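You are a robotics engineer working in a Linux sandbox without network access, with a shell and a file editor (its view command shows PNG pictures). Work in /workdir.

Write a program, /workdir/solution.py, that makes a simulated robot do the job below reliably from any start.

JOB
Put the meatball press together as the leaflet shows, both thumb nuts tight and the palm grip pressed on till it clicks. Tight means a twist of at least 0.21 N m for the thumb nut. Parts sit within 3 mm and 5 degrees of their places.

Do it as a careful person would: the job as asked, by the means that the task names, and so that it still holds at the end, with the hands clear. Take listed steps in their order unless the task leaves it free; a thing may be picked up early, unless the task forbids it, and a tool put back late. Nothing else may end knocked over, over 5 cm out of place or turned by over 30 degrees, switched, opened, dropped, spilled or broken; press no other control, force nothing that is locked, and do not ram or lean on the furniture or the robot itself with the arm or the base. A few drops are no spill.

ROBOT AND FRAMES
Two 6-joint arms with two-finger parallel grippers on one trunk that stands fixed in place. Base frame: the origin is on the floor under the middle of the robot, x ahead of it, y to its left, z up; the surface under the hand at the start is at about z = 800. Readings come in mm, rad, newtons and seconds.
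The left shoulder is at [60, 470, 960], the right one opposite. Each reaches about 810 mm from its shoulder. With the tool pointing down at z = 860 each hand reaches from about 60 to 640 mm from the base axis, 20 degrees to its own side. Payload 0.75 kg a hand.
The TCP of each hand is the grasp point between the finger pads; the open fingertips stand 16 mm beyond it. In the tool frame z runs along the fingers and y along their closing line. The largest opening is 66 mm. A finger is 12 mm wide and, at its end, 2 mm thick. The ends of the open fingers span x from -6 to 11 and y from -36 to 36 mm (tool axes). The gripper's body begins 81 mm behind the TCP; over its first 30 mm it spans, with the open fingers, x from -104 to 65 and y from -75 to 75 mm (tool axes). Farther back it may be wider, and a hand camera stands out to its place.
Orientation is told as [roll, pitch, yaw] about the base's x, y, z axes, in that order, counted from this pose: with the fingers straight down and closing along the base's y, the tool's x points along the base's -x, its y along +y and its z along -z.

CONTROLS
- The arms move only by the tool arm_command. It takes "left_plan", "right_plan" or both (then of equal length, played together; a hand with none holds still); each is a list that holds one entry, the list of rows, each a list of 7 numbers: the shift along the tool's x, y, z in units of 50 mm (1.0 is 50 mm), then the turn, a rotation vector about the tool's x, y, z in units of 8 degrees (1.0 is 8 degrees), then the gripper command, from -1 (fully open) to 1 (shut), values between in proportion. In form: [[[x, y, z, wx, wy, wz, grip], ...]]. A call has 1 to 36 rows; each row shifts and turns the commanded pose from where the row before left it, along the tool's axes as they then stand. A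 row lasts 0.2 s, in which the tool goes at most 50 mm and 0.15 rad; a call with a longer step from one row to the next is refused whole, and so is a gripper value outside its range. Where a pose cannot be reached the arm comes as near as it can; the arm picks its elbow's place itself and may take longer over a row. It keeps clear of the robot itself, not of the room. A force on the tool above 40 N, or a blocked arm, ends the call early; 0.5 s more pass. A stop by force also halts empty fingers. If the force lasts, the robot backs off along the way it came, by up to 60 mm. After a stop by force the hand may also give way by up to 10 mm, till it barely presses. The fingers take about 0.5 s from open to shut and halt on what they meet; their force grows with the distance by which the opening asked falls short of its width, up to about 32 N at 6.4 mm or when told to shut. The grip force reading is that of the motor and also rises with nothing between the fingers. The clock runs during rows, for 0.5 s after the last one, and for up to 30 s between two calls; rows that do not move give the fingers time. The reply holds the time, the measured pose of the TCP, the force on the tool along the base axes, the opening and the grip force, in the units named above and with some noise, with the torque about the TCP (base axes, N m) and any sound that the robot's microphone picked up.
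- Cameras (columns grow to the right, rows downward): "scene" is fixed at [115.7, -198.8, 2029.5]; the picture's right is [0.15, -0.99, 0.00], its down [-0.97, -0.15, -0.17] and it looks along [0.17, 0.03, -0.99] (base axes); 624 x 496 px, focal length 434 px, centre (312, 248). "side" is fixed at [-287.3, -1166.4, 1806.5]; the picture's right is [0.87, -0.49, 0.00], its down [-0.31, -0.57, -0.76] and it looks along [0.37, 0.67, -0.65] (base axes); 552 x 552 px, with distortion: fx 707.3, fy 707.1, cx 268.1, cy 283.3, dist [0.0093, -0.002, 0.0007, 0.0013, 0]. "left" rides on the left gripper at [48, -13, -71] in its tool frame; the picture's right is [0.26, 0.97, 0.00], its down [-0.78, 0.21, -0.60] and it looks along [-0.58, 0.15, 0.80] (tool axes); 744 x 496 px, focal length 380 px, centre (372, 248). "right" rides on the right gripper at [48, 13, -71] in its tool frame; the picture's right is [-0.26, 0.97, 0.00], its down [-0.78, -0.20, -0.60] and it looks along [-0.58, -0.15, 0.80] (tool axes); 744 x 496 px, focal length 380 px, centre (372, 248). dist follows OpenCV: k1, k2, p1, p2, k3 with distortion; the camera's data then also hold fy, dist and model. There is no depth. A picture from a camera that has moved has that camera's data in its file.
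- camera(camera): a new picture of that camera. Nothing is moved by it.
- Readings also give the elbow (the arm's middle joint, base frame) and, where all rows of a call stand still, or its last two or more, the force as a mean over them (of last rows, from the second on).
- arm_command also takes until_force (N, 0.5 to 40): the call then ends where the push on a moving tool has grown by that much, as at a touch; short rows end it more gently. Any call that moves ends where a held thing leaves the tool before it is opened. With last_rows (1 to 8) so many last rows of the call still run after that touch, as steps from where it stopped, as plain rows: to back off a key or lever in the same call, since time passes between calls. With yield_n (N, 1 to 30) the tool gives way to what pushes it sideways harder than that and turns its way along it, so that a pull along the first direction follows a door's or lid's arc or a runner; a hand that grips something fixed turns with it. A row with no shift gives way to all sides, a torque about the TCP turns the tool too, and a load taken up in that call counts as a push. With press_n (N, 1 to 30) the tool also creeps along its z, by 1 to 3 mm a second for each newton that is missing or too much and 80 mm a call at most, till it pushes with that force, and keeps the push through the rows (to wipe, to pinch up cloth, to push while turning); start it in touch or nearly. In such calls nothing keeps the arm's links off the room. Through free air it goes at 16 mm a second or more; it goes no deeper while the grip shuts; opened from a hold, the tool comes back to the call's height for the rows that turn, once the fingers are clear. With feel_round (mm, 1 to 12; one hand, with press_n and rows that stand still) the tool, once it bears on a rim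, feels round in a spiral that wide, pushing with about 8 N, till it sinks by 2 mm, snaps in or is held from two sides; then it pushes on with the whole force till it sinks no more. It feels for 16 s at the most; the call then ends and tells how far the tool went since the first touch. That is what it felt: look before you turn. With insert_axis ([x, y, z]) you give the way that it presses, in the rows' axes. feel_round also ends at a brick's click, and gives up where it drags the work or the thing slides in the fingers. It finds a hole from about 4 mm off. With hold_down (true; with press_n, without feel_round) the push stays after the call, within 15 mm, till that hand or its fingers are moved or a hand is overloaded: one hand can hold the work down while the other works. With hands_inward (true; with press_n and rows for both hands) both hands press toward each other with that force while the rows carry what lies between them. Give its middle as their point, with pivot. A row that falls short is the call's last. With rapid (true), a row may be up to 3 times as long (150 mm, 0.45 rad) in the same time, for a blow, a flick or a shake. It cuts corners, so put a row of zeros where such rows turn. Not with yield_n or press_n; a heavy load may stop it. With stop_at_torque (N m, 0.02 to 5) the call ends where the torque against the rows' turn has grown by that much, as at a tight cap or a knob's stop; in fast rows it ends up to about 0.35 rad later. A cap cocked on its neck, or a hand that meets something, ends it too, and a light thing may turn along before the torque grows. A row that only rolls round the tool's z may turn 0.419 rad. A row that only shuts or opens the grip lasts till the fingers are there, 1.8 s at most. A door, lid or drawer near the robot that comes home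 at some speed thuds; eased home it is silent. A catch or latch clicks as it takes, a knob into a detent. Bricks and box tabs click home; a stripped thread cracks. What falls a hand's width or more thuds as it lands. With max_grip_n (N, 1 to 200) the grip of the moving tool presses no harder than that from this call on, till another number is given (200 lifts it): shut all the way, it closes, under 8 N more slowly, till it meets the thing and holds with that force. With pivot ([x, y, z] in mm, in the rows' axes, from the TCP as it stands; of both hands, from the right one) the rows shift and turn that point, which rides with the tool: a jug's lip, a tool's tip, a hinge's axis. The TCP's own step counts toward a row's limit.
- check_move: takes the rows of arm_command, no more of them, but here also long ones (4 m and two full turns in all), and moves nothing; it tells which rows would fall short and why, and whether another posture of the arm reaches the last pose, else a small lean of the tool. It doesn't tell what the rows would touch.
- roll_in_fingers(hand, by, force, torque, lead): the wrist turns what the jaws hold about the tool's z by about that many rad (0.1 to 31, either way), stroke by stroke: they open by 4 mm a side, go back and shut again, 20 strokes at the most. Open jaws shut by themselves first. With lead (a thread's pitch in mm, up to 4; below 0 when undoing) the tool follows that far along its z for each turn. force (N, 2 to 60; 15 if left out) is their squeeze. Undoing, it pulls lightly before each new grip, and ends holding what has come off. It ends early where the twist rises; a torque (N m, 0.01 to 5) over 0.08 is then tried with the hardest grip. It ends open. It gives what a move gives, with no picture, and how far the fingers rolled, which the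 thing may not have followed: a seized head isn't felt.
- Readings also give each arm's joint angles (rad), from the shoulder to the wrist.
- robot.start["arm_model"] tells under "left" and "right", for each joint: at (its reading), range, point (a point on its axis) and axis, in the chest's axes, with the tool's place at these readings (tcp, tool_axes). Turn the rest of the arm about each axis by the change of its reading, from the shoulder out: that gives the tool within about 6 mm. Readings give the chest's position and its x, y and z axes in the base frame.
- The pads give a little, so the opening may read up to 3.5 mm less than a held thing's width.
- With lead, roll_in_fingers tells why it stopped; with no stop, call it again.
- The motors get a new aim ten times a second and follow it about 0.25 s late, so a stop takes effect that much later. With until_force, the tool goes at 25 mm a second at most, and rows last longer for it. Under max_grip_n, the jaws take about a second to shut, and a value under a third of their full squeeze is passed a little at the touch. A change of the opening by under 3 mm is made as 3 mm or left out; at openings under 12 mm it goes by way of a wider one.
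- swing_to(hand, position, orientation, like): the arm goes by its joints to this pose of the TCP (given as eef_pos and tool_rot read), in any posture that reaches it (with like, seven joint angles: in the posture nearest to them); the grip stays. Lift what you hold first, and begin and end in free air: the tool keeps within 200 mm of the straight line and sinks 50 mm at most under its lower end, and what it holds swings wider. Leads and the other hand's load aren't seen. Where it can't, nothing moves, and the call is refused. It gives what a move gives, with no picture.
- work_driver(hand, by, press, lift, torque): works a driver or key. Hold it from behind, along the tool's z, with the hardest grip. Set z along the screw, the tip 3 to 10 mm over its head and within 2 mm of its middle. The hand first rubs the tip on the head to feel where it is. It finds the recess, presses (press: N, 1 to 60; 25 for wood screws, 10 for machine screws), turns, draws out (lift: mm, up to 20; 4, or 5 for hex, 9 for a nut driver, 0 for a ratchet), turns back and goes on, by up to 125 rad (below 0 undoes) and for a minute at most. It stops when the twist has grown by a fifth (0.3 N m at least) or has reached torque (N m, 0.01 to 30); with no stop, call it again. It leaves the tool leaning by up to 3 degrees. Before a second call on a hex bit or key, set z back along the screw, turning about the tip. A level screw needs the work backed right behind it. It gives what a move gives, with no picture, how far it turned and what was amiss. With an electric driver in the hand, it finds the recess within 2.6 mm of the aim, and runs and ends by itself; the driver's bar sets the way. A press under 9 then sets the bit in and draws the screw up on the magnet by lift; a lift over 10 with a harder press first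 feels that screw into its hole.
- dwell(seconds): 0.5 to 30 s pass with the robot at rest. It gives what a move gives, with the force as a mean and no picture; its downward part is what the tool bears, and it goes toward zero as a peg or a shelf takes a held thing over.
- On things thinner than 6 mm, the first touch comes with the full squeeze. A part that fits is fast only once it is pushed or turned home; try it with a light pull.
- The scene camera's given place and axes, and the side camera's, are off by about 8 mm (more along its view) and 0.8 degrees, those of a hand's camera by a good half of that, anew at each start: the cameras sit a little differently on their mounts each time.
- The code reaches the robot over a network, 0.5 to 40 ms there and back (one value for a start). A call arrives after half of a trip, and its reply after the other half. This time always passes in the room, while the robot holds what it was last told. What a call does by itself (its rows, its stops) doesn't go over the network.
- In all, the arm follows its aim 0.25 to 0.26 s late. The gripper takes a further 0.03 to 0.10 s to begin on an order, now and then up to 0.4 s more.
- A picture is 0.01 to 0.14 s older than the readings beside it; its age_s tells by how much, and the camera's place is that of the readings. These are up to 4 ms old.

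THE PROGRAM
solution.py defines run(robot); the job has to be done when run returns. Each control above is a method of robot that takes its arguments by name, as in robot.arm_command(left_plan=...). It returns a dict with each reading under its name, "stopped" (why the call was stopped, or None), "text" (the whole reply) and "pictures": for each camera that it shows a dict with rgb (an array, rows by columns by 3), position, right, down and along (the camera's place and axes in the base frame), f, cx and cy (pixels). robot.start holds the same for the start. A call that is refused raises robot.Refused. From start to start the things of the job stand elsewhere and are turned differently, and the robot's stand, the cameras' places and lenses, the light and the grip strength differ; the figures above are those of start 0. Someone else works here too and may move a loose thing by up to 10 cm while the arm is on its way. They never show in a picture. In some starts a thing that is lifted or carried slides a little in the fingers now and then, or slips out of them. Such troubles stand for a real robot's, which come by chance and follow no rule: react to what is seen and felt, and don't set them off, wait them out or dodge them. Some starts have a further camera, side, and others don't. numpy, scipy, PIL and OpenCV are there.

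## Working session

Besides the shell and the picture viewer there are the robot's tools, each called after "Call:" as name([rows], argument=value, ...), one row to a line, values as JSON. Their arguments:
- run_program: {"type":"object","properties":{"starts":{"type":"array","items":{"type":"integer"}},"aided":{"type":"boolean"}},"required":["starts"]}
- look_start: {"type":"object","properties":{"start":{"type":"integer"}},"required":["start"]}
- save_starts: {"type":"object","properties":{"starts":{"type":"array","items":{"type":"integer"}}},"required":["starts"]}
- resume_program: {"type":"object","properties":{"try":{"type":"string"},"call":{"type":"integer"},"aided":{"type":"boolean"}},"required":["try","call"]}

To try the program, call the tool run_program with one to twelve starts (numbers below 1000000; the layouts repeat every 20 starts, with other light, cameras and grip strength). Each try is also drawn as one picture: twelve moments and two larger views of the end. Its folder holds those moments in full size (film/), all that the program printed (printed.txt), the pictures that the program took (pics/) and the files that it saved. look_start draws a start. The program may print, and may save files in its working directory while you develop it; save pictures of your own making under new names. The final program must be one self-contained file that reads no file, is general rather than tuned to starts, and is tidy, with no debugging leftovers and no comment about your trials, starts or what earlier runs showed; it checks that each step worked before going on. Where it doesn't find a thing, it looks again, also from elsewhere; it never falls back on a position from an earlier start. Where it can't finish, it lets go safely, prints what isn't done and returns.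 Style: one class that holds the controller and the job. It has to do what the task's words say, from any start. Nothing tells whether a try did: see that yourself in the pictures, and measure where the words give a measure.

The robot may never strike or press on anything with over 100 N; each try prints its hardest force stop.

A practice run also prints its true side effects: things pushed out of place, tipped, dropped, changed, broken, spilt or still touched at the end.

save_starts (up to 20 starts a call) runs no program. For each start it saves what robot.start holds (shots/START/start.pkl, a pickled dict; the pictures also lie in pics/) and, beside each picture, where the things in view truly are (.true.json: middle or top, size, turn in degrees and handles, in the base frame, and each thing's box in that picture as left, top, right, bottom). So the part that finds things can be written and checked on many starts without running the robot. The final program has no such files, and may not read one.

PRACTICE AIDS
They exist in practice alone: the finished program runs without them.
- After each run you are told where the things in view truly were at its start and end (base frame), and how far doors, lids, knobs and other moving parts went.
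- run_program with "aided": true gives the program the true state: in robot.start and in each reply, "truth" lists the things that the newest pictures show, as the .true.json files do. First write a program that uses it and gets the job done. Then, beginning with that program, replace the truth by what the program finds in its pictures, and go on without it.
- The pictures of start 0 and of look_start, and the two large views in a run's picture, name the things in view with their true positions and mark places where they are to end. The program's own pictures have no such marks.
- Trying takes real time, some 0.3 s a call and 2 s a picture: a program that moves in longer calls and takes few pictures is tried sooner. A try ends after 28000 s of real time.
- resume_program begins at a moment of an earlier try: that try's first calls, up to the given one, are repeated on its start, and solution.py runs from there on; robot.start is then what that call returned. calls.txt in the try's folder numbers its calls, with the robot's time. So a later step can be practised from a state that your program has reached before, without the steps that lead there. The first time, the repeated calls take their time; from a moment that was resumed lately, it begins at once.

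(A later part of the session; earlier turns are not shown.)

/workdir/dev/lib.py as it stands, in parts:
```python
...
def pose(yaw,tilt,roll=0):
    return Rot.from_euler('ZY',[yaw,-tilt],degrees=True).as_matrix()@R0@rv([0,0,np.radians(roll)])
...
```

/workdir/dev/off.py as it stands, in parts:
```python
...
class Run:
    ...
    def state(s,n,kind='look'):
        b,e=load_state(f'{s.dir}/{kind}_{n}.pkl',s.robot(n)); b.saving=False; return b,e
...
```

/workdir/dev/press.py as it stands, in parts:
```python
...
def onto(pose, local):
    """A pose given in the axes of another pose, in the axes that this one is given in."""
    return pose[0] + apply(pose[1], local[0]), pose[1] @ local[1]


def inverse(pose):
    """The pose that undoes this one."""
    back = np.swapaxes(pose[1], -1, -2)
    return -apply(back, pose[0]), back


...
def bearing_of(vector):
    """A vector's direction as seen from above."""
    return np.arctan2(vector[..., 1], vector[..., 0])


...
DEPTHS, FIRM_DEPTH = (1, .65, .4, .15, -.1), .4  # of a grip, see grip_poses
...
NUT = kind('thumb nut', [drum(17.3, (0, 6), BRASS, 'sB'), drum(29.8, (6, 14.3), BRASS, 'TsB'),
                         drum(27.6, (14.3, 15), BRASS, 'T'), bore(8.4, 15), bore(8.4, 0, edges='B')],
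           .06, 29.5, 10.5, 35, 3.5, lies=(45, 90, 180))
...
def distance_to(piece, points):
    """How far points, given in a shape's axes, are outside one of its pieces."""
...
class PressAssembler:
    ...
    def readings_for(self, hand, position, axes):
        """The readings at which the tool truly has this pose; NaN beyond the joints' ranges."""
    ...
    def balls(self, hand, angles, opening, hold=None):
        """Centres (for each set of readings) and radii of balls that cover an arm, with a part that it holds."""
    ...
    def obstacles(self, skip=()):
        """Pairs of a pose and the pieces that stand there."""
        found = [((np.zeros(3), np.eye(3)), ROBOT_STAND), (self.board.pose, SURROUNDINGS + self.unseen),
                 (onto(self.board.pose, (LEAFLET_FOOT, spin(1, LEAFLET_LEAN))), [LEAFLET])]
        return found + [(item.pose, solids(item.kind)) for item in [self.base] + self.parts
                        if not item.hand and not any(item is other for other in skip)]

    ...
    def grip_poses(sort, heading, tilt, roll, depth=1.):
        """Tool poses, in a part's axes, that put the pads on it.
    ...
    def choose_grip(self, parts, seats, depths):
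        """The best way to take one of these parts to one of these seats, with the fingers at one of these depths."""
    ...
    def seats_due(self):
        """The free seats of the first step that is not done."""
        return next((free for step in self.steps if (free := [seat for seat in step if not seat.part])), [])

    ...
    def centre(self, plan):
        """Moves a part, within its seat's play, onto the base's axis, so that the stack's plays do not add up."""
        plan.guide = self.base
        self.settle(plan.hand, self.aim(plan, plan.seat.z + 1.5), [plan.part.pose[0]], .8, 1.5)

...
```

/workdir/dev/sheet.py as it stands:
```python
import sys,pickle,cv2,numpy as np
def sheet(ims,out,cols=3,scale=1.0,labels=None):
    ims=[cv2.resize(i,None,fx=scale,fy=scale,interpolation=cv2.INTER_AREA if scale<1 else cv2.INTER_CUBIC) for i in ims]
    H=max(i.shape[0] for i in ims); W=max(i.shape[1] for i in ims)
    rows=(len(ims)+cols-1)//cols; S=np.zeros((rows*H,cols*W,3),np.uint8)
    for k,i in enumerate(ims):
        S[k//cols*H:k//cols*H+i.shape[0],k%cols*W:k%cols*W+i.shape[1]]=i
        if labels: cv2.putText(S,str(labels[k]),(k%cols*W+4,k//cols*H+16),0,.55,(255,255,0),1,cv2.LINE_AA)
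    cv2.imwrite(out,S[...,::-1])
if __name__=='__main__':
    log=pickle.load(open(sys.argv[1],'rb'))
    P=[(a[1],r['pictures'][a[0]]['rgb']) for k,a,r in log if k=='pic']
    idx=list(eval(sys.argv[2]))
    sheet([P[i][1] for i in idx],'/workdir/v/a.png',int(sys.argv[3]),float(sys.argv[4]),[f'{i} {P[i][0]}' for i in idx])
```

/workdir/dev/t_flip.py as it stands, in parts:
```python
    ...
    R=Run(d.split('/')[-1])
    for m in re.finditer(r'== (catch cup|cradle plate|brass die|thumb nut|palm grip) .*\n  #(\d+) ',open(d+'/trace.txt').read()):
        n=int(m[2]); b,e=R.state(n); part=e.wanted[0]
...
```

```bash
cd /workdir/dev; cat src/07_shapes.py | sed -n 1,150p
```

```text
# ---------------------------------------------------------------- the things

# What sets an edge off from its surroundings in a picture.
PLAIN, GREY, BLUE, RED, BRASS, WHITE, BLACK = range(7)


def block(x, y, z, look=PLAIN, edges='', hides=True):
    """A box between these limits. The edges that count: t top, b bottom; in capitals, also within the outline."""
    low, high = np.array([x, y, z], float).T
    return Record(form='block', centre=(low + high) / 2, half=(high - low) / 2, look=look, edges=edges, hides=hides)


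def drum(diameter, z, look=PLAIN, edges='', y=0., x=0., hides=True):
    """An upright cylinder; s among its edges stands for its sides."""
    return Record(form='drum', centre=np.array([x, y, (z[0] + z[1]) / 2]), look=look, edges=edges, hides=hides,
                  half=np.array([diameter, diameter, z[1] - z[0]]) / 2)


def bore(diameter, z, look=PLAIN, y=0., edges='T'):
    """The rim of a hole in a face that looks up (T) or down (B)."""
    return Record(form='bore', centre=np.array([0., y, z]), half=np.array([diameter, diameter, 0]) / 2, look=look,
                  edges=edges, hides=False)


def border(piece, step=4.):
    """Points round a piece at mid height, with its side's normals, their spacing and the quarter that each is in."""
    if piece.form == 'block':
        sides = []
        for quarter, normal in enumerate(np.array([[1., 0, 0], [0, 1, 0], [-1, 0, 0], [0, -1, 0]])):
            along = np.cross(UP, normal) * piece.half
            count = int(min(2 * np.abs(along).max() / step, 400 / step))
            points = normal * piece.half + along * np.linspace(-1, 1, 2 * count + 1)[1::2, None]
            sides.append((points, np.tile(normal, (count, 1)), np.full(count, 2 * np.abs(along).max() / count),
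                          np.full(count, quarter)))
        points, normals, spacing, quarters = map(np.concatenate, zip(*sides))
        return piece.centre + points, normals, spacing, quarters
    count = 4 * int(4 + 1.2 * piece.half[0] / step)
    normals = spin(2, (np.arange(count) + .5) * 2 * np.pi / count)[..., 0]
    return (piece.centre + normals * piece.half[0], -normals if piece.form == 'bore' else normals,
            np.full(count, 2 * np.pi * piece.half[0] / count), np.arange(count) * 4 // count)


def edge_table(shape):
    """Points on all edges of a shape that count; those of a drum's sides lie on its axis, with its radius given."""
    rows = []
    for number, piece in enumerate(shape):
        for letter in piece.edges:
            face = {'t': 1, 'b': -1, 's': 0}[letter.lower()]
            if face:
                points, normals, spacing, groups = border(piece)
                points = points + UP * face * piece.half[2]
            else:
                count = int(2 + piece.half[2] / 1.5)
                levels = np.tile(np.linspace(-1, 1, 2 * count + 1)[1::2], 2)
                points = piece.centre + UP * piece.half[2] * levels[:, None]
                normals, spacing, groups = 0 * points, 2 * piece.half[2] / count, np.repeat([0, 1], count)
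            columns = (spacing, groups + 4 * (face + 1) + 12 * number, face, piece.look, letter.isupper(),
                       piece.form == 'bore', piece.half[0])
            rows.append((points, normals, *(np.broadcast_to(column, len(points)) for column in columns)))
    names = 'points', 'normals', 'spacing', 'group', 'face', 'look', 'inner', 'hole', 'radius'
    return Record(**dict(zip(names, map(np.concatenate, zip(*rows)))))


def kind(name, shape, mass=0., width=0., grip_at=0., tilt=45., tip_floor=3., headings=None, offset=0., lies=(),
         reversible=False):
    """A sort of thing: how it looks, how it is taken (the grip's width, height and best tilt, the fingertips' lowest
    place) and how far its axis leans in each way that it can lie after a fall. These angles are in degrees."""
    height = max(piece.centre[2] + piece.half[2] for piece in shape)
    return Record(name=name, shape=shape, edges=edge_table(shape), mass=mass, width=width, grip_at=grip_at, tilt=tilt,
                  tip_floor=tip_floor, headings=headings, offset=offset, lies=lies, reversible=reversible,
                  round=shape[0].form == 'drum', height=height, middle=UP * height / 2,
                  radius=max(piece.half[1] for piece in shape))


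POST_Y, POST_TOP, POST_SHOULDER, BASE_TOP, ROD_TOP = 62., 187., 168.5, 20., 214.5
TABLE_Z, BOARD_FLOOR = 800., 9.
POSTS = (POST_Y, -POST_Y)
APPROACH = 50.  # from how far back the fingers come straight at a part
ATTEMPTS = 8  # for each step
DEPTHS, FIRM_DEPTH = (1, .65, .4, .15, -.1), .4  # of a grip, see grip_poses
BOARD_REGION = np.array([420, 0, TABLE_Z]), (220, 220)  # where the board's middle is sought, and how far round that
TABLE_GRID = np.mgrid[-160:290:4, -480:570:4, 20:21][..., 0].transpose(1, 2, 0).astype(float)  # in the board's axes

BOARD = kind('draining board', [block((-105, 105), (-390, 390), (0, 11.2), BLUE, 'tb', hides=False)])
BASE = kind('base', [block((-54.8, 54.8), (-84.9, 84.9), (4, 19.2), RED, 'tb'), drum(64, (19.2, 26.5))]
            + [drum(8, (19.2, 183), PLAIN, 'S', y) for y in POSTS]
            + [drum(6, (183, POST_TOP), PLAIN, 'T', y) for y in POSTS])
CUP = kind('catch cup', [drum(54.5, (.6, 34.5), GREY, 'sb'), drum(54.5, (34.5, 36), WHITE, 'T'), bore(50, 36, WHITE)],
           .04, 54, 25, 40, lies=(90, 180))
SHORT_SPACER = kind('short spacer', [drum(20, (0, 52), BLACK, 'tsb')], .02, 20, 38, 58, lies=(90,), reversible=True)
CRADLE = kind('cradle plate', [block((-29, 29), (-80, 80), (0, 7.7), WHITE, 'Tb'), drum(54, (7.7, 15), WHITE, 'T')]
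              + [bore(9.6, 7.7, WHITE, y) for y in POSTS],
              .19, 54, 12, 40, 8.5, headings=range(-15, 16, 5), lies=(180,))
DIE = kind('brass die', [drum(45.5, (.8, 13.8), BRASS, 'tsb'), drum(42.5, (0, 15)), drum(38.8, (15, 26), BRASS, 'Ts'),
                         drum(36.3, (26, 27), BRASS, 'T'), bore(28, 27)], .2, 38.8, 22.5, 40, 17.5, lies=(90, 180))
RING = kind('seal ring', [drum(51.3, (0, 5.2), RED, 'tsb', hides=False), bore(40, 5.2, RED)], .005, 5.6, 3.5, 20, 1.2,
            offset=22.8)
BARREL = kind('barrel', [drum(47.4, (0, 57), GREY, 'sb'), drum(47.2, (57, 58), WHITE, 'T'), bore(40, 58, WHITE),
                         bore(40, 0, WHITE, edges='B')],
              .15, 47, 42, 45, lies=(90,), reversible=True)
PLUNGER = kind('plunger', [drum(39.5, (.3, 13.2), WHITE, 'Tsb'), drum(10.2, (13.2, 107.3), WHITE, 'ts')], .03, 10.2, 92,
               55, lies=(99,))
LONG_SPACER = kind('long spacer', [drum(20, (.3, 78), GREY, 'sb'), drum(20, (78, 79), WHITE, 'T'), bore(11, 79, WHITE),
                                   bore(11, .3, WHITE, edges='B')], .03, 20, 62, 55, lies=(90,), reversible=True)
BRIDGE = kind('bridge bar', [block((-15, 15), (-80, 80), (0, 10), RED, 'tb'), bore(12.2, 10)]
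              + [bore(9.8, 10, PLAIN, y) for y in POSTS],
              .13, 30, 6.5, 30, headings=(90,))
NUT = kind('thumb nut', [drum(17.3, (0, 6), BRASS, 'sB'), drum(29.8, (6, 14.3), BRASS, 'TsB'),
                         drum(27.6, (14.3, 15), BRASS, 'T'), bore(8.4, 15), bore(8.4, 0, edges='B')],
           .06, 29.5, 10.5, 35, 3.5, lies=(45, 90, 180))
PALM_GRIP = kind('palm grip', [drum(23, (0, 17.5), BLACK, 'sb'), drum(35.5, (17.5, 26.5), BLACK, 'tsb'),
                               drum(24, (26.5, 31.5), BLACK, 't')],
                 .03, 35.5, 21.5, 35, lies=(78, 180))


def seat(sort, z, *gates, y=0., sinks=0.):
    """Where on the base a part is let go, and how far it sinks then. Gates: what guides it, and from what height."""
    return Record(kind=sort, y=y, z=z, sinks=sinks, gates=gates, drop=gates[0][1] - z, part=None)


def leaflet_seats():
    """The seats of the parts, step by step."""
    posts = (BASE, POST_TOP), (BASE, POST_SHOULDER)
    return [[seat(CUP, BASE_TOP, (BASE, 26.5))],
            [seat(SHORT_SPACER, BASE_TOP, *posts, y=y) for y in POSTS],
            [seat(CRADLE, 72, *posts)],
            [seat(DIE, 80, (CRADLE, 87))],
            [seat(RING, 106.5, (DIE, 107), sinks=11.5)],
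            [seat(BARREL, 100, (DIE, 107))],
            [seat(PLUNGER, 107, (BARREL, 158))],
            [seat(LONG_SPACER, 80, *posts, y=y) for y in POSTS],
            [seat(BRIDGE, 159, (PLUNGER, ROD_TOP), *posts)],
            [seat(NUT, 176, posts[0], y=y) for y in POSTS],
            [seat(PALM_GRIP, 202.5, (PLUNGER, ROD_TOP), sinks=2)]]


NUT_HOME, THREAD_PITCH = 169., 1.25
NUT_TWIST = .29  # N m, safely above the 0.21 that counts as tight

# What a loose part may rest on, in the board's axes: the table and the board's floor, rim and ribs.
GROUND = ([block((-150, 900), (-900, 900), (-50, 0)), block((-105, 105), (-390, 390), (-50, BOARD_FLOOR))]
          + [block((x - 2, x + 2), (-390, 390), (0, 11.5)) for x in (-103, 103)]
          + [block((-105, 105), (y - 2, y + 2), (0, 11.5)) for y in (-388, 388)]
          + [block((-33, 95), (y - 2, y + 2), (0, 17)) for y in (165, 245)]
          + [block((24, 76), (y - 2, y + 2), (0, 17)) for y in (-221, -249)])
# What else the arms keep clear of: the board's pegs, the wares behind it and the leaflet.
SURROUNDINGS = (GROUND + [drum(9, (0, 25), x=-72, y=y) for y in (135, 190, 245, 300)]
                + [block((142, 900), (-900, -130), (0, 33)), block((150, 900), (260, 900), (0, 65)),
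```

```bash
cd /workdir/dev; cat t_shift.py; sed -n 150,165p src/07_shapes.py; cat src/20_motion.py
```

```text
from off import *
R=Run('036_start111')
b,_=R.state(783,'state')
seats=b.seats_due(); parts=[p for p in b.parts if p.kind is NUT and not p.seat]
plan=b.choose_grip(parts,seats,DEPTHS); part=plan.part; hand=plan.hand
position, axes = raised(onto(plan.origin, plan.grip), 4); hold=Record(kind=part.kind, pose=inverse(plan.grip))
for a in (-90,-75,-60,-30,0,30,60,90):
  for d in (15,25,45,70):
    shift=spin(2,np.radians(a))[:,0]*d; positions = position + np.outer([0, .3, .6, 1], shift)
    angles = b.readings_for(hand, positions, np.broadcast_to(axes, (len(positions), 3, 3)))
    gaps = b.clearance(hand, angles, part.kind.width, hold, [part], others=()); g2=b.clearance(hand, angles, part.kind.width+9, None, [part], others=())
    part.pose = plan.origin[0] + shift, plan.origin[1]; g=b.choose_grip([part],[plan.seat],DEPTHS[:2]); z=g.grip[1][:,2] if np.isfinite(g.cost) else UP
    print(a,d,gaps,g2,round(g.cost,1),np.degrees([bearing_of(z),np.arccos(-z[2])]),getattr(g,'depth',''))
                + [block((142, 900), (-900, -130), (0, 33)), block((150, 900), (260, 900), (0, 65)),
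                   block((200, 900), (-900, 900), (0, 45)), block((255, 900), (-900, 900), (0, 100)),
                   block((-88, 120), (-845, -408), (0, 4))])
LEAFLET = block((0, 150), (-845, -412), (0, 318))
LEAFLET_FOOT, LEAFLET_LEAN = np.array([-86., 0, 0]), .555
UNSEEN_PARTS = block((-135, 165), (-440, 440), (0, 125))
ROBOT_STAND = [block((-300, 180), (-700, 700), (700, 835))] + [drum(150, (800, 1000), x=60, y=y) for y in (-470, 470)]

# The first views of each hand: target (x, y towards its own side), distance, slope (degrees), swing, roll, opening.
SURVEY = ((-30, 10, 330, 55, 0, 0, 66), (-20, 60, 270, 45, .5, .6, 40), (-60, 180, 300, 80, .5, .6, 66),
          (-100, 260, 270, 60, 0, -.6, 66), (-80, 340, 270, 50, -.5, -.6, 66), (-40, 360, 270, 60, -.5, -.6, 66),
          (-20, 360, 270, 60, -.5, .6, 66))


def hand_balls(hand, opening):
    """Balls (x, y, z, radius in the tool frame) that cover a gripper and its wrist."""

    # ------------------------------------------------------------ readings and kinematics

    def joints(self, hand):
        """The joint angles as read, refined by the finer reading of the tool's pose."""
        angles = np.delete(self.reply[hand + '_joint angles'], 2) * READING_SIGN[hand]
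        origins, frames = links(angles)
        axes = frames[range(6), :, JOINT_AXIS]
        slope = np.cross(axes, origins[6] - origins[:6]).T
        miss = self.reply[hand + '_eef_pos'] - SHOULDER[hand] - origins[6]
        return angles + np.linalg.solve(slope.T @ slope + np.eye(6) * 250**2, slope.T @ miss)

    def note(self, reply):
        """Takes in new readings. An arm that stands free creeps towards its aim, so its next move counts from them."""
        left = np.exp((self.reply['time'] - reply['time']) / CREEP_TIME)
        self.reply = reply
        for hand, arm in self.arm.items():
            if arm.free:
                arm.goal, arm.slack = self.joints(hand), arm.slack * left

    def rest(self):
        """Lets the arms come to a stand."""
        self.note(self.robot.dwell(seconds=.5))

    def nominal_eye(self, hand):
        """The given pose of a hand's camera in its tool frame."""
        picture = self.reply['pictures'][hand]
        origins, frames = links(self.joints(hand))
        axes = Rotation.from_matrix(np.c_[picture['right'], picture['down'], picture['along']]).as_matrix()
        return (picture['position'] - SHOULDER[hand] - origins[6]) @ frames[5], frames[5].T @ axes

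    def tool_pose(self, hand, angles=None, errors=None):
        """Where the tool truly is at these readings."""
        angles = self.joints(hand) if angles is None else angles
        errors = self.arm[hand].errors if errors is None else errors
        origins, frames = links(angles + errors[..., OFFSET] + errors[..., PLAY]
                                + errors[..., FLEX] * weight_torques(angles)[0])
        return onto((SHOULDER[hand] + errors[..., STAND], turn(errors[..., LEAN])),
                    (origins[..., 6, :], frames[..., 5, :, :]))

    def eye_pose(self, hand, angles=None, errors=None):
        """Where a hand's camera truly is at these readings."""
        errors = self.arm[hand].errors if errors is None else errors
        return onto(self.tool_pose(hand, angles, errors), twisted(self.arm[hand].eye, errors[..., MOUNT]))

    def readings_for(self, hand, position, axes):
        """The readings at which the tool truly has this pose; NaN beyond the joints' ranges."""
        errors = self.arm[hand].errors
        lean = turn(errors[LEAN])
        angles = joint_angles((position - SHOULDER[hand] - errors[STAND]) @ lean, lean.T @ axes)
        angles = angles - errors[OFFSET] - errors[PLAY]
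        angles = angles - errors[FLEX] * weight_torques(angles)[0]
        return np.where(((angles > JOINT_LOW) & (angles < JOINT_HIGH)).all(-1, keepdims=True), angles, np.nan)

    def reach(self, hand, pose):
        """The readings for a pose that the arm has to get to."""
        angles = self.readings_for(hand, *pose)
        if np.isnan(angles).any():
            raise self.Trouble(f'the {hand} arm cannot reach a place')
        return angles

    def width(self, hand):
        """The fingers' opening as read."""
        return self.reply[hand + '_grip_width']

    # ------------------------------------------------------------ moving

    def aims(self, hand, path, pushes):
        """The poses to command, from now on, that lead the joints along path despite sag, friction and a push down."""
        arm = self.arm[hand]
        path, push = np.vstack([arm.goal, path]), np.r_[arm.push, pushes]
        slack = [arm.slack]
        for step in np.diff(path, axis=0):
            slack.append(np.clip(slack[-1] + step / 6e-4, -1, 1))
        own, carried = weight_torques(path, (arm.held.kind.mass if arm.held else 0.) - push[:, None, None] / 9.81)
        origins, frames = links(path + arm.friction * slack - SAG * own - GIVE * carried)
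        return origins[:, 6], frames[:, 5], slack

    def follow(self, hand, path, openings=None, touching=False, push=0.):
        """Plays one row for each set of joint angles, and tells whether all were played.

        Unless touching, a stop is trouble and the next move counts from the readings.
        """
        arm = self.arm[hand]
        path = np.array(path, float)
        openings = [arm.opening] * len(path) if openings is None else openings
        pushes = np.linspace(arm.push, push, len(path) + 1)[1:]
        positions, axes, slack = self.aims(hand, path, pushes)
        back = np.swapaxes(axes[:-1], 1, 2)
        shifts, turns = apply(back, np.diff(positions, axis=0)), turn_vector(back @ axes[1:])
        if np.linalg.norm(shifts, axis=1).max() > 49 or np.linalg.norm(turns, axis=1).max() > .147:
            shares = np.linspace(0, 1, 2 * len(path) + 1)[1:]
            halves = resampled(np.vstack([arm.goal, path]), shares, np.arange(len(path) + 1))
            return self.follow(hand, halves, np.repeat(openings, 2), touching, push)
        rows = np.c_[shifts / 50, turns / np.radians(8), np.clip(1 - 2 * np.array(openings) / FULL_OPENING, -1, 1)]
        arm.free = False
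        for first in range(0, len(rows), 36):
            last = min(first + 36, len(rows))
            self.note(self.robot.arm_command(**{hand + '_plan': [rows[first:last].tolist()]}))
            arm.goal, arm.slack = path[last - 1], slack[last]
            arm.opening, arm.push = openings[last - 1], pushes[last - 1]
            if self.reply['stopped']:
                arm.goal, arm.slack, arm.push = self.joints(hand), np.zeros(6), 0.
                if not touching:
                    raise self.Trouble(f'the {hand} arm was stopped: {self.reply["stopped"]}')
                return False
        if not touching:
            arm.goal, arm.free = self.joints(hand), True
        return True

    def sweep(self, way, speed=30., rate=.085):
        """Rows along a way through joint space, given by its corners, at about this speed (mm) and rate (rad) each."""
        way = resampled(way, np.linspace(0, 1, 8 * len(way) - 7), np.arange(len(way)))
        origins, frames = links(way)
        shifts = np.linalg.norm(np.diff(origins[:, 6], axis=0), axis=1)
        twists = np.linalg.norm(turn_vector(np.swapaxes(frames[:-1, 5], 1, 2) @ frames[1:, 5]), axis=1)
        steps = np.abs(np.diff(way, axis=0)).max(1)
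        rows = np.r_[0, np.cumsum(np.max([shifts / speed, twists / rate, steps / .15], 0) + 1e-9)]
        return resampled(way, eased(int(1 + rows[-1])), rows)

    def line(self, hand, start, end, speed=10., rate=.05):
        """Rows that take the tool straight from one pose to another."""
        twist = turn_vector(end[1] @ start[1].T)
        t = eased(int(1 + max(np.linalg.norm(end[0] - start[0]) / speed, np.linalg.norm(twist) / rate)))[:, None]
        return self.reach(hand, (start[0] + t * (end[0] - start[0]), turn(t * twist) @ start[1]))

    def slide(self, hand, pose, speed=10., touching=False):
        """Moves the tool straight to a pose."""
        path = self.line(hand, self.tool_pose(hand, self.arm[hand].goal), pose, speed)
        return self.follow(hand, np.vstack([path, path[-1]]), touching=touching)

    def miss(self, hand, pose, points=((0, 0, 0),)):
        """How far these points (tool frame) are at most from where a pose would have them: level, and in height."""
        position, axes = self.tool_pose(hand)
        miss = position - pose[0] + np.array(points, float) @ (axes - pose[1]).T
        return np.array([np.hypot(*miss.T[:2]).max(), np.abs(miss[:, 2]).max()])

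    def settle(self, hand, pose, points=((0, 0, 0),), across=.5, along=1.5):
        """Corrects the tool's pose till these points (tool frame) are in place; lets up where it is blocked."""
        arm, target, in_vain = self.arm[hand], self.reach(hand, pose), np.zeros(6)
        self.rest()
        for _ in range(8):
            if (self.miss(hand, pose, points) < [across, along]).all():
                break
            before, slack = self.joints(hand), arm.slack
            self.follow(hand, np.vstack([self.sweep([arm.goal, target], 10.), target]))
            in_vain += target - arm.goal
            if np.linalg.norm(links(target + in_vain)[0][6] - links(target)[0][6]) > 16:
                self.follow(hand, self.sweep([arm.goal, arm.goal - in_vain], 10.))
                break
            reversed_ = (slack * arm.slack < -.8) & (np.abs(target - before) > 2e-3) & np.isin(range(6), (1, 2))
            shortfall = (target - arm.goal) * arm.slack * reversed_
            arm.friction = np.clip(arm.friction + .15 * shortfall, .6 * FRICTION, 1.5 * FRICTION)

    def grip(self, hand, opening, rows=2):
        """Sets the fingers' opening with the arm at rest."""
        return self.follow(hand, [self.arm[hand].goal] * rows, [opening] * rows, touching=True)
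```

```bash
cd /workdir/dev; export OPENBLAS_NUM_THREADS=1; cat > t_lim.py <<'EOF'
from off import *
R=Run('037_start131')
b,_=R.state(834,'state')
seats=b.seats_due(); parts=[p for p in b.parts if p.kind is NUT and not p.seat]
part=parts[0]
print('nut in board',onto(inverse(b.board.pose),part.pose)[0].round(1),'base',onto(inverse(b.board.pose),b.base.pose)[0].round(1), np.degrees(bearing_of(b.base.pose[1][:,0])), np.degrees(bearing_of(b.board.pose[1][:,0])), part.pose[0].round(), np.degrees(bearing_of(part.pose[1][:,0])))
plan=b.choose_grip(parts,seats,DEPTHS)
z=onto(plan.origin,plan.grip)[1][:,2]
print(plan.hand,plan.cost,plan.depth,z.round(2))
hand=plan.hand
def why(pose,opening):
    a=b.readings_for(hand,pose[0][None],pose[1][None])
    if np.isnan(a).any(): return 'unreachable'
    c,r=b.balls(hand,a,opening)
    out=[]
    for k,((p,ax),pieces) in enumerate(b.obstacles([part])):
        for j,piece in enumerate(pieces):
            d=distance_to(piece,(c[0]-p)@ax)-r
            if d.min()<4: out.append((round(float(d.min()),1),k,j,piece.centre.round().tolist(),int(d.argmin())))
    return sorted(out)[:3]
for head in (20,30,45,60,80,90,110):
  for tilt in (20,35,45,55):
    for depth in (1,-.1):
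        g=b.grip_poses(NUT,*np.radians([np.array([head]),np.array([tilt]),np.array([0])]),np.array([depth]))
        p=onto(part.pose,(g[0][0],g[1][0]))
        print(head,tilt,depth,why(p,43.5))
EOF
python3 t_lim.py 2>&1 | cut -c1-200
```

```text
nut in board [119.9 -52.1  -0.2] base [-0.2  0.2  8.7] 0.2696521922875596 0.23820489569235678 [527. -41. 800.] 0.25281857537973557
right 23.200872891548983 -0.1 [ 0.1  0.7 -0.7]
20 20 1 [(-6.8, 14, 1, [0.0, 0.0, 10.0], 150), (-6.2, 14, 2, [0.0, 0.0, 15.0], 150), (-3.3, 9, 0, [0.0, 0.0, 4.0], 134)]
20 20 -0.1 [(-3.2, 9, 0, [0.0, 0.0, 4.0], 134), (-3.1, 14, 1, [0.0, 0.0, 10.0], 150), (-2.6, 14, 2, [0.0, 0.0, 15.0], 150)]
20 35 1 [(-34.9, 16, 0, [0.0, 0.0, 5.0], 151), (-29.3, 14, 1, [0.0, 0.0, 10.0], 151), (-24.7, 14, 0, [0.0, 0.0, 3.0], 151)]
20 35 -0.1 [(-31.1, 14, 1, [0.0, 0.0, 10.0], 151), (-28.9, 16, 0, [0.0, 0.0, 5.0], 151), (-28.1, 14, 2, [0.0, 0.0, 15.0], 151)]
20 45 1 [(-26.4, 16, 0, [0.0, 0.0, 5.0], 151), (-18.9, 12, 0, [0.0, 0.0, 39.0], 151), (-18.2, 12, 1, [0.0, 0.0, 78.0], 151)]
20 45 -0.1 [(-27.4, 16, 0, [0.0, 0.0, 5.0], 151), (-18.2, 12, 0, [0.0, 0.0, 39.0], 151), (-18.2, 12, 1, [0.0, 0.0, 78.0], 151)]
20 55 1 [(-25.4, 9, 0, [0.0, 0.0, 4.0], 136), (-22.6, 3, 0, [0.0, 0.0, 12.0], 134), (-13.7, 13, 0, [0.0, 0.0, 18.0], 133)]
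20 55 -0.1 [(-22.2, 9, 0, [0.0, 0.0, 4.0], 136), (-14.6, 3, 0, [0.0, 0.0, 12.0], 134), (-13.6, 12, 0, [0.0, 0.0, 39.0], 137)]
30 20 1 [(-2.9, 1, 3, [103.0, 0.0, 6.0], 31), (-2.1, 1, 1, [0.0, 0.0, -20.0], 23), (0.4, 9, 0, [0.0, 0.0, 4.0], 134)]
30 20 -0.1 [(0.5, 9, 0, [0.0, 0.0, 4.0], 134), (1.5, 1, 3, [103.0, 0.0, 6.0], 15), (3.1, 1, 1, [0.0, 0.0, -20.0], 7)]
30 35 1 [(-17.3, 16, 0, [0.0, 0.0, 5.0], 151), (-10.1, 14, 1, [0.0, 0.0, 10.0], 151), (-9.7, 9, 0, [0.0, 0.0, 4.0], 133)]
30 35 -0.1 [(-14.5, 16, 0, [0.0, 0.0, 5.0], 151), (-10.8, 14, 1, [0.0, 0.0, 10.0], 151), (-8.9, 14, 2, [0.0, 0.0, 15.0], 151)]
30 45 1 [(-9.0, 9, 0, [0.0, 0.0, 4.0], 122), (-4.4, 1, 3, [103.0, 0.0, 6.0], 31), (-4.3, 16, 0, [0.0, 0.0, 5.0], 151)]
30 45 -0.1 [(-15.3, 9, 0, [0.0, 0.0, 4.0], 133), (-4.4, 16, 0, [0.0, 0.0, 5.0], 151), (-0.2, 9, 1, [0.0, 0.0, 11.0], 133)]
30 55 1 [(-12.6, 9, 0, [0.0, 0.0, 4.0], 136), (-8.3, 3, 0, [0.0, 0.0, 12.0], 134), (-4.0, 1, 3, [103.0, 0.0, 6.0], 31)]
30 55 -0.1 [(-16.3, 9, 0, [0.0, 0.0, 4.0], 122), (-7.4, 3, 0, [0.0, 0.0, 12.0], 134), (-1.6, 5, 0, [0.0, 0.0, 26.0], 132)]
45 20 1 [(-4.2, 1, 1, [0.0, 0.0, -20.0], 15), (-3.9, 1, 3, [103.0, 0.0, 6.0], 21), (3.1, 1, 0, [375.0, 0.0, -25.0], 7)]
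45 20 -0.1 [(-0.9, 1, 3, [103.0, 0.0, 6.0], 7), (1.6, 1, 1, [0.0, 0.0, -20.0], 7)]
45 35 1 [(-13.2, 9, 0, [0.0, 0.0, 4.0], 133), (-4.2, 1, 1, [0.0, 0.0, -20.0], 15), (-3.8, 1, 3, [103.0, 0.0, 6.0], 21)]
45 35 -0.1 [(-10.1, 9, 0, [0.0, 0.0, 4.0], 133), (-0.8, 1, 3, [103.0, 0.0, 6.0], 7), (1.7, 1, 1, [0.0, 0.0, -20.0], 7)]
45 45 1 unreachable
45 45 -0.1 unreachable
45 55 1 unreachable
45 55 -0.1 unreachable
60 20 1 [(-5.9, 1, 1, [0.0, 0.0, -20.0], 7), (-3.6, 1, 3, [103.0, 0.0, 6.0], 9), (3.1, 1, 0, [375.0, 0.0, -25.0], 7)]
60 20 -0.1 [(-0.1, 1, 3, [103.0, 0.0, 6.0], 7), (1.6, 1, 1, [0.0, 0.0, -20.0], 7)]
60 35 1 [(-10.7, 9, 0, [0.0, 0.0, 4.0], 133), (-5.8, 1, 1, [0.0, 0.0, -20.0], 7), (-3.0, 1, 3, [103.0, 0.0, 6.0], 3)]
60 35 -0.1 [(-8.6, 9, 0, [0.0, 0.0, 4.0], 133), (-0.4, 1, 3, [103.0, 0.0, 6.0], 7), (1.7, 1, 1, [0.0, 0.0, -20.0], 7)]
60 45 1 [(-10.3, 9, 0, [0.0, 0.0, 4.0], 122), (-5.3, 1, 1, [0.0, 0.0, -20.0], 7), (-3.2, 1, 3, [103.0, 0.0, 6.0], 3)]
60 45 -0.1 [(-12.2, 9, 0, [0.0, 0.0, 4.0], 133), (-0.5, 1, 3, [103.0, 0.0, 6.0], 7), (1.9, 1, 1, [0.0, 0.0, -20.0], 7)]
60 55 1 [(-8.6, 9, 0, [0.0, 0.0, 4.0], 122), (-5.3, 1, 1, [0.0, 0.0, -20.0], 15), (-4.3, 3, 0, [0.0, 0.0, 12.0], 95)]
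60 55 -0.1 [(-12.3, 9, 0, [0.0, 0.0, 4.0], 122), (-0.3, 1, 3, [103.0, 0.0, 6.0], 7), (1.9, 3, 0, [0.0, 0.0, 12.0], 95)]
80 20 1 [(-5.9, 1, 1, [0.0, 0.0, -20.0], 7), (1.2, 1, 3, [103.0, 0.0, 6.0], 1), (3.1, 1, 0, [375.0, 0.0, -25.0], 7)]
80 20 -0.1 [(1.6, 1, 1, [0.0, 0.0, -20.0], 7), (2.4, 1, 3, [103.0, 0.0, 6.0], 5)]
80 35 1 [(-5.9, 1, 1, [0.0, 0.0, -20.0], 7), (1.2, 1, 3, [103.0, 0.0, 6.0], 1), (3.1, 1, 0, [375.0, 0.0, -25.0], 7)]
80 35 -0.1 [(1.7, 1, 1, [0.0, 0.0, -20.0], 7), (2.4, 1, 3, [103.0, 0.0, 6.0], 7)]
80 45 1 [(-5.9, 1, 1, [0.0, 0.0, -20.0], 7), (1.1, 1, 3, [103.0, 0.0, 6.0], 1), (3.1, 1, 0, [375.0, 0.0, -25.0], 7)]
80 45 -0.1 [(1.9, 1, 1, [0.0, 0.0, -20.0], 7), (2.4, 1, 3, [103.0, 0.0, 6.0], 7)]
80 55 1 [(-5.9, 1, 1, [0.0, 0.0, -20.0], 7), (-0.4, 1, 3, [103.0, 0.0, 6.0], 134), (3.1, 1, 0, [375.0, 0.0, -25.0], 7)]
80 55 -0.1 [(2.1, 1, 1, [0.0, 0.0, -20.0], 7), (2.4, 1, 3, [103.0, 0.0, 6.0], 7)]
90 20 1 [(-5.9, 1, 1, [0.0, 0.0, -20.0], 7), (2.9, 1, 3, [103.0, 0.0, 6.0], 7), (3.1, 1, 0, [375.0, 0.0, -25.0], 7)]
90 20 -0.1 [(1.6, 1, 1, [0.0, 0.0, -20.0], 7), (2.9, 1, 3, [103.0, 0.0, 6.0], 7)]
90 35 1 [(-5.9, 1, 1, [0.0, 0.0, -20.0], 7), (2.9, 1, 3, [103.0, 0.0, 6.0], 7), (3.1, 1, 0, [375.0, 0.0, -25.0], 7)]
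90 35 -0.1 [(1.7, 1, 1, [0.0, 0.0, -20.0], 7), (2.9, 1, 3, [103.0, 0.0, 6.0], 7)]
90 45 1 [(-5.9, 1, 1, [0.0, 0.0, -20.0], 7), (2.9, 1, 3, [103.0, 0.0, 6.0], 7), (3.1, 1, 0, [375.0, 0.0, -25.0], 7)]
90 45 -0.1 [(1.9, 1, 1, [0.0, 0.0, -20.0], 7), (2.9, 1, 3, [103.0, 0.0, 6.0], 7)]
90 55 1 [(-5.9, 1, 1, [0.0, 0.0, -20.0], 7), (-5.7, 1, 3, [103.0, 0.0, 6.0], 134), (3.1, 1, 0, [375.0, 0.0, -25.0], 7)]
90 55 -0.1 [(2.1, 1, 1, [0.0, 0.0, -20.0], 7), (2.3, 1, 3, [103.0, 0.0, 6.0], 134)]
110 20 1 unreachable
110 20 -0.1 unreachable
110 35 1 unreachable
110 35 -0.1 unreachable
110 45 1 unreachable
110 45 -0.1 unreachable
110 55 1 unreachable
110 55 -0.1 unreachable
```

```bash
cd /workdir/runs; ls -d 03*_start* | tr '\n' ' '; echo; grep -H "^== " 0{29,30,31,32,33,36,37}_start*/trace.txt 2>/dev/null | awk '{for(i=1;i<=NF;i++) if($i=="cost" && $(i+1)>13) print}' | sed 's/\/trace.txt//' | cut -c1-120 | head -50
```

```text
030_start0 030_start16 030_start19 030_start3 030_start5 030_start8 031_start10 031_start11 031_start12 031_start13 031_start14 031_start15 032_start11 032_start17 032_start18 032_start19 032_start2 032_start7 033_start20 033_start21 033_start24 033_start26 033_start29 033_start33 034_start100 034_start101 034_start102 034_start103 034_start104 034_start105 035_start106 035_start107 035_start108 035_start109 035_start110 035_start111 036_start104 036_start111 037_start111 037_start116 037_start119 037_start131 037_start151 037_start171 
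031_start10:== brass die left (170,100,180) y0 cost 22.1 #405 t665 real 1043
031_start10:== brass die right (180,90,180) y0 cost 26.0 #504 t898 real 1379
031_start10:== brass die left (150,100,180) y0 cost 24.8 #561 t1046 real 1616
031_start11:== plunger right (0,80,0) y0 cost 29.8 #656 t965 real 1371
031_start11:== thumb nut right (-150,120,180) y62 cost 36.3 #979 t1445 real 2039
031_start11:== thumb nut right (180,120,180) y62 cost 28.4 #1165 t1794 real 2441
031_start11:== thumb nut left (170,130,180) y62 cost 32.0 #1222 t1930 real 2586
031_start11:== thumb nut right (-160,110,180) y62 cost 29.4 #1278 t2066 real 2734
031_start11:== thumb nut left (170,110,180) y62 cost 31.2 #1349 t2213 real 2908
031_start11:== thumb nut right (-170,130,180) y62 cost 34.0 #1414 t2357 real 3074
031_start12:== short spacer right (-10,90,0) y-62 cost 29.7 #308 t548 real 869
031_start12:== short spacer right (-10,90,0) y-62 cost 39.6 #524 t1059 real 1609
031_start12:== short spacer left (-30,80,180) y-62 cost 25.9 #661 t1359 real 1978
032_start11:== thumb nut right (80,45,0) y62 cost 23.4 #817 t1229 real 2440
032_start11:== thumb nut right (80,50,0) y62 cost 33.8 #842 t1280 real 2519
032_start11:== thumb nut right (30,20,0) y62 cost 14.7 #864 t1335 real 2598
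032_start19:== bridge bar left (-90,60,0) y0 cost 15.1 #627 t931 real 1839
033_start20:== short spacer left (-180,75,0) y62 cost 14.1 #177 t323 real 706
033_start20:== cradle plate left (-10,35,180) y0 cost 13.5 #242 t418 real 846
033_start24:== short spacer left (-10,90,0) y62 cost 49.3 #431 t1074 real 1956
033_start29:== short spacer left (0,75,0) y62 cost 22.9 #182 t307 real 700
033_start29:== seal ring left (-60,35,180) y0 cost 14.3 #371 t651 real 1169
033_start29:== bridge bar left (90,40,0) y0 cost 18.5 #739 t1223 real 2060
033_start33:== short spacer right (100,65,0) y-62 cost 13.5 #215 t387 real 776
033_start33:== short spacer left (-90,60,0) y-62 cost 13.9 #231 t444 real 850
033_start33:== brass die right (180,100,180) y0 cost 26.6 #436 t845 real 1583
036_start111:== thumb nut right (80,45,0) y62 cost 22.7 #783 t1270 real 2230
037_start111:== thumb nut right (80,45,0) y62 cost 22.2 #818 t1366 real 3117 d-0.1 {'lightly': True}
037_start111:== thumb nut right (30,20,0) y62 cost 22.2 #868 t1488 real 3328 d0.15 {'lightly': True}
037_start119:== bridge bar left (-90,60,0) y0 cost 15.1 #722 t1147 real 2700 d1.0 
037_start131:== thumb nut right (80,45,0) y62 cost 23.2 #834 t1401 real 3182 d-0.1 {'lightly': True}
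037_start131:== thumb nut right (90,50,0) y62 cost 27.2 #881 t1515 real 3360 d-0.1 {'lightly': True}
037_start131:== thumb nut right (90,55,0) y62 cost 32.6 #927 t1634 real 3528 d-0.1 {'lightly': True}
037_start131:== thumb nut left (-90,55,0) y62 cost 29.8 #946 t1693 real 3638 d-0.1 {'lightly': True}
037_start151:== thumb nut right (80,45,0) y62 cost 23.3 #745 t1235 real 2945 d-0.1 {'lightly': True}
037_start151:== thumb nut right (30,20,0) y62 cost 20.0 #795 t1367 real 3188 d0.15 {'lightly': True}
037_start171:== thumb nut right (80,45,0) y62 cost 23.6 #762 t1219 real 2812 d-0.1 {'lightly': True}
```

```bash
cd /workdir/dev; cat off.py; cat src/45_search.py; cat src/60_nuts.py
```

```text
"""offline replays of looks and finds of a run"""
from dev import *
import glob,json
from sheet import sheet
class Run:
    def __init__(s,name):
        s.dir=glob.glob(f'/workdir/runs/{name}*')[0]; s.log=pickle.load(open(s.dir+'/log.pkl','rb'))
        cams=[e for e in s.log if e[1]=='camera']; files=sorted((f for f in glob.glob(s.dir+'/pics/*.png') if not os.path.basename(f).startswith('000')),key=lambda f:int(os.path.basename(f).split('_')[0]))
        files=files[len(files)-len(cams):]
        s.cam={e[0]:(e,f) for e,f in zip(cams,files)}
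        assert all(f.endswith(e[2]['camera']+'.png') for e,f in s.cam.values()),'picture order'
        s.looks=sorted(int(f.split('_')[-1][:-4]) for f in glob.glob(s.dir+'/look_*.pkl'))
    def reply(s,n):
        e,f=s.cam[n]; h=e[2]['camera']; return {**e[3],'pictures':{h:{**e[3]['pictures'][h],'rgb':cv2.imread(f)[...,::-1].copy()}}}
    def rgb(s,n): return cv2.imread(s.cam[n][1])[...,::-1].copy()
    def robot(s,n):
        T=[e[3]['truth'] for e in s.log if e[0]<=n and e[3].get('truth')]
        r=Record(n=n-1,truth=T[-1] if T else [],start={'truth':T[0] if T else []})
        def camera(camera): r.n+=1; return s.reply(n)
        r.camera=camera; r.n=n-2
        def dwell(seconds): r.n+=1; return [e[3] for e in s.log if e[0]<n and 'time' in e[3]][-1]
        r.dwell=dwell; return r
    def state(s,n,kind='look'):
        b,e=load_state(f'{s.dir}/{kind}_{n}.pkl',s.robot(n)); b.saving=False; return b,e
    def look(s,n):
        b,e=s.state(n); v=b.look(e.hand,*e.wanted); v.rgb=s.rgb(n); return b,e,v
    def find(s,n):
        b,e=s.state(n,'find'); views=[]
        if not hasattr(b,'changes'):
            b.changes=np.zeros(TABLE_GRID.shape[:2]); A=[k for k in s.cam if k<n and os.path.exists(f'{s.dir}/arrivals_{k}.pkl')]
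            if A: c,_=s.state(max(A),'arrivals'); c.arrivals(); b.changes=c.changes
        for o in e.views:
            v=prepare(s.reply(o.n)['pictures'][o.hand]); v.__dict__.update(vars(o)); v.rgb=s.rgb(o.n); b.cover_fingers(v); v.eye=b.eye_pose(v.hand,v.angles); views.append(v)
        return b,e,views
def draw(view,fits,scale=1):
    im=cv2.resize((255*(view.rgb/255.)**.75).astype(np.uint8),None,fx=scale,fy=scale,interpolation=cv2.INTER_CUBIC)
    c,_=cv2.findContours(cv2.resize(view.free.astype(np.uint8),im.shape[1::-1],interpolation=0),cv2.RETR_LIST,cv2.CHAIN_APPROX_NONE); cv2.drawContours(im,c,-1,(120,0,120),1)
    for f in fits:
        if hasattr(f,'edges'):
            for u,w in zip(f.edges.pixels,f.shares):
                cv2.circle(im,tuple((((u+.5)*scale-.5)*16).astype(int)),14,((0,255,0) if w>.2 else (255,0,255)) if getattr(f,'good',1) else ((255,128,0) if w>.2 else (255,0,0)),-1,cv2.LINE_AA,4)
    return im
if __name__=='__main__':
    # off.py RUN looks [crop px] [cols]
    R=Run(sys.argv[1]); ims=[]; ns=list(eval(sys.argv[2])); crop=int(sys.argv[3]) if len(sys.argv)>3 else 0
    for n in ns:
        b,e,v=R.look(n); fits=[i.fit for i in [b.base,b.board]+b.parts if hasattr(i,'fit') and (any(i is w for w in (*e.wanted,b.base,b.board)) or not i.hand and np.linalg.norm(i.pose[0]-v.eye[0])<330)]
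        if crop:
            k=500/crop; im=draw(v,fits,k); w=e.wanted[0]; P,Q=b.pose_of(w); c=project(v,P+Q[:,2]*w.kind.height/2)*k
            ims.append(cv2.getRectSubPix(im,(500,500),tuple(map(float,c))))
        else: ims.append(draw(v,fits))
    sheet(ims,'/workdir/v/a.png',int(sys.argv[4]) if len(sys.argv)>4 else (3 if crop else 2),1,ns)

    def tour(self, hand, stops, take_view):
        """Takes a hand's camera to these stops (see SURVEY) and yields its views."""
        for x, y, distance, slope, swing, roll, opening in stops:
            target = onto(self.board.pose, (np.array([x, y * SIDE[hand], 20]), np.eye(3)))[0]
            bearing = bearing_of(target - SHOULDER[hand]) + swing * SIDE[hand]
            angles = self.viewpoint(hand, target, distance, slope, bearing, roll * SIDE[hand], self.parts)
            if angles is not None:
                self.travel(hand, angles, opening)
                yield take_view(hand)

    def overview(self, view):
        """The looks, and last the density of edges, that the fixed camera shows all over the table round the board."""
        spots = project(view, TABLE_GRID, self.first_sight.eye).astype(np.float32)
        density = np.sqrt(view.tensor[..., 0] + view.tensor[..., 2]) / view.tensor[..., 3]
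        layers = [*view.maps[[PLAIN, RED, BRASS, BLACK]], density]
        return np.array([cv2.remap(layer, spots, None, cv2.INTER_LINEAR) for layer in layers])

    def arrivals(self):
        """Up to two points, in the board's axes, where the fixed camera shows something new that is no known thing."""
        first = self.first_sight
        change = self.overview(prepare(self.robot.camera(camera=first.camera)['pictures'][first.camera])) - first.layers
        busier = cv2.GaussianBlur(change[-1], (0, 0), 4) > -.005
        strength = cv2.GaussianBlur(np.abs(change[:-1]).max(0), (0, 0), 2) * busier
        for item in [self.base] + self.parts:
            position, axes = onto(inverse(self.board.pose), item.pose)
            hits = first_hit(solids(item.kind), (first.eye[0] - position) @ axes,
                             (TABLE_GRID.reshape(-1, 3) - position) @ axes, 16)
            strength[np.isfinite(hits).reshape(strength.shape)] = 0
        points, self.changes = [], strength.copy()
        while strength.max() > .12 and len(points) < 2:
            points.append(TABLE_GRID.reshape(-1, 3)[strength.argmax()])
            strength[np.linalg.norm(TABLE_GRID - points[-1], axis=2) < 80] = 0
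        return points

    def survey(self):
        """Finds the board, the base and the loose parts."""
        self.board = self.new_thing(BOARD, None, [3, 3, .05, 1e-4, 1e-4, .005])
        self.base = self.new_thing(BASE, None, [3, 3, .1, 3e-4, 3e-4, .02])
        self.board.pose = rectangle_in(prepare(self.robot.start['pictures']['scene']), BOARD, *BOARD_REGION)[0]
        self.base.pose = raised(self.board.pose, BOARD_FLOOR)
        for hand in HANDS:
            self.park(hand)
        for camera in [name for name in ('scene', 'side') if name in self.robot.start['pictures']]:
            view = prepare(self.robot.camera(camera=camera)['pictures'][camera])
            board, blue = rectangle_in(view, BOARD, *BOARD_REGION)
            base, red = rectangle_in(view, BASE, board[0] + UP * BOARD_FLOOR, (60, 300))
            if min(blue, red) > .2:
                self.board.pose, self.base.pose = board, base
                self.first_sight = Record(camera=camera, eye=onto(inverse(board), view.eye), layers=None)
                self.first_sight.layers = self.overview(view)
                break
        else:
            raise self.Trouble('the base on its board was not found')
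        self.loosen([self.board, self.base], [15, 15, 0, 0, 0, .014])
        views = []
        for hand in HANDS:
            views += self.tour(hand, SURVEY, self.view_from)
            self.park(hand)
        self.study(views)
        self.find(views, .2)

    def unknown_parts(self):
        """The sort of each part whose whereabouts are not known."""
        sorts = [seat.kind for step in self.steps for seat in step]
        for part in self.parts:
            sorts.pop([sort.name for sort in sorts].index(part.kind.name))
        return sorts

    def seats_due(self):
        """The free seats of the first step that is not done."""
        return next((free for step in self.steps if (free := [seat for seat in step if not seat.part])), [])

    def over(self, pose, seat):
        """Whether a part at this pose is in line with a seat."""
        return np.linalg.norm((pose[0] - self.seat_pose(seat)[0])[:2]) < 7 and lean_of(pose[1]) < 25

    def sits(self, pose, seat):
        """Whether a part at this pose is down on a seat."""
        miss = pose[0] - self.seat_pose(seat)[0] + UP * seat.sinks
        return np.hypot(*miss[:2]) < 3.5 and miss[2] < 2.5 and lean_of(pose[1]) < (8 if seat.kind is RING else 4.5)

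    def forget(self, part):
        """Gives up a part's place; the search for it will begin there."""
        self.last_known = (self.pose_of(part)[0] - self.board.pose[0]) @ self.board.pose[1]
        self.parts = [other for other in self.parts if other is not part]
        if part.hand:
            self.arm[part.hand].held = None

    def search(self):
        """Looks for the unknown parts: where something has turned up, where one last was, and then all over."""
        for hand in HANDS:
            self.park(hand)
        stages = []
        for (x, y, _), reach, least in [(point, 55, .3) for point in self.arrivals()] + [(self.last_known, 130, .3)]:
            nearest = 'left' if y > 0 else 'right'
            stops = [(x - 40, abs(y), 300, 70, 0, 0, FULL_OPENING)]
            stops += [(x - 30, abs(y), 260, 45, .6 * side, .3 * side, FULL_OPENING) for side in (1, -1)]
            stages.append((nearest, stops, least, (max(x - reach, -160), y - reach), (x + reach, y + reach)))
        stages += [(nearest, SURVEY, .3), (OTHER[nearest], SURVEY, .17)]
        views, self.unseen = [], [UNSEEN_PARTS]
        for hand, stops, least, *limits in stages:
            self.park(OTHER[hand])
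            views += self.tour(hand, stops, self.look)
            self.find(views, least, True, *limits)
            if not self.unseen:
                return
        raise self.Trouble('not found: ' + ', '.join(sort.name for sort in self.unknown_parts()))

    # ------------------------------------------------------------ tightening the nuts

    def on_nut(self, nut, height, headings, tilt):
        """Tool poses that grip a nut, at this height on its post, from these headings."""
        headings = np.asarray(headings, float)
        grips = self.grip_poses(NUT, headings, np.full(headings.shape, tilt), np.zeros(headings.shape))
        return onto(self.base.pose, (grips[0] + [0, nut.seat.y, 0] + np.multiply.outer(height, UP), grips[1]))

    def choose_strokes(self, nut):
        """The hand, the tilt and the headings for the longest and easiest strokes on a nut."""
        headings, best = np.radians(np.arange(180, -181, -6)), Record(cost=np.inf)
        for hand, tilt in product(HANDS, np.radians([28, 35, 45])):
            stages = [(*backed(self.on_nut(nut, height, headings, tilt), back), 42)
                      for height, back in ((NUT_HOME, 0), (nut.seat.z, 20))]
            costs = self.rate_poses(hand, stages, [nut])
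            for steps in (5, 4, 3, 2):
                windows = np.lib.stride_tricks.sliding_window_view(costs, 4 * steps + 1)
                cost = windows.mean(1) + .5 * windows.max(1) + 12 / steps + ((np.degrees(tilt) - NUT.tilt) / 12)**2
                if cost.min() < best.cost:
                    best = Record(cost=cost.min(), hand=hand, tilt=tilt, height=nut.seat.z, snug=False, free=[],
                                  headings=headings[cost.argmin():][:4 * steps + 1:4])
        if np.isinf(best.cost):
            raise self.Trouble('no hand can turn the thumb nut')
        return best

    def swing(self, nut, start, end):
        """Turns the hand round a nut from one heading to another, and tells the twist (N m) against tightening."""
        strokes = nut.strokes
        share = np.r_[eased(int(1 + abs(end - start) / .1)), 1]
        poses = self.on_nut(nut, strokes.height, start + share * (end - start), strokes.tilt)
        self.follow(strokes.hand, self.reach(strokes.hand, poses), touching=True)
        lever = (self.tool_pose(strokes.hand)[0] - self.seat_pose(nut.seat)[0]) / 1000
        return self.reply[strokes.hand + '_moment'][2] + np.cross(lever, self.reply[strokes.hand + '_force'])[2]

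    def stroke(self, nut):
        """Grips a nut, turns it on and lets go. Tells whether it is tight."""
        strokes, hand = nut.strokes, nut.strokes.hand
        self.settle(hand, self.on_nut(nut, strokes.height, strokes.headings[0], strokes.tilt), across=.8, along=1)
        self.grip(hand, 0, 4)
        if not self.holds(hand, NUT):
            raise self.Trouble('the fingers missed the thumb nut')
        heading, twists, rise = strokes.headings[0], [], 0.
        while heading > strokes.headings[-1] + .01 and rise < NUT_TWIST:
            ahead = strokes.headings[strokes.headings < heading - .01]
            wanted = heading - .08 if rise > .1 or strokes.snug else ahead[0]
            twists.append(self.swing(nut, heading, wanted))
            heading = wanted
            if len(strokes.free) > 1:
                rise = twists[-1] - np.interp(-heading, -strokes.headings[1:], np.median(strokes.free, 0))
        strokes.snug = rise > .1
        if len(twists) == len(strokes.headings) - 1 and not strokes.snug:
            strokes.free.append(twists)
        sunk = THREAD_PITCH * (strokes.headings[0] - heading) / (2 * np.pi)
        strokes.height = max(strokes.height - sunk, NUT_HOME + .3)
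        self.grip(hand, 42)
        if rise < NUT_TWIST:
            self.swing(nut, heading, strokes.headings[0])
        self.arm[hand].goal = self.joints(hand)
        return rise >= NUT_TWIST

    def tighten(self, nut):
        """Runs a nut down its post, stroke by stroke, till it is tight."""
        if not hasattr(nut, 'strokes'):
            nut.strokes = self.choose_strokes(nut)
        strokes, hand = nut.strokes, nut.strokes.hand
        self.park(OTHER[hand])
        first = self.on_nut(nut, strokes.height, strokes.headings[0], strokes.tilt)
        self.travel(hand, self.reach(hand, backed(first, 40)), 42)
        self.look(hand, nut)
        self.slide(hand, self.on_nut(nut, strokes.height, strokes.headings[0], strokes.tilt))
        for count in range(int(60 / np.ptp(strokes.headings))):
            if count % 5 == 0:
                self.look(hand, nut)
            tight = self.stroke(nut)
            self.allow_for_touch()
            pose = raised(self.seat_pose(nut.seat), strokes.height - nut.seat.z)
            self.reset(nut, pose, [.4, .4, .7, .01, .01, 0], self.base)
            if tight:
                return self.back_off(hand)
        raise self.Trouble('a thumb nut does not get tight')
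```

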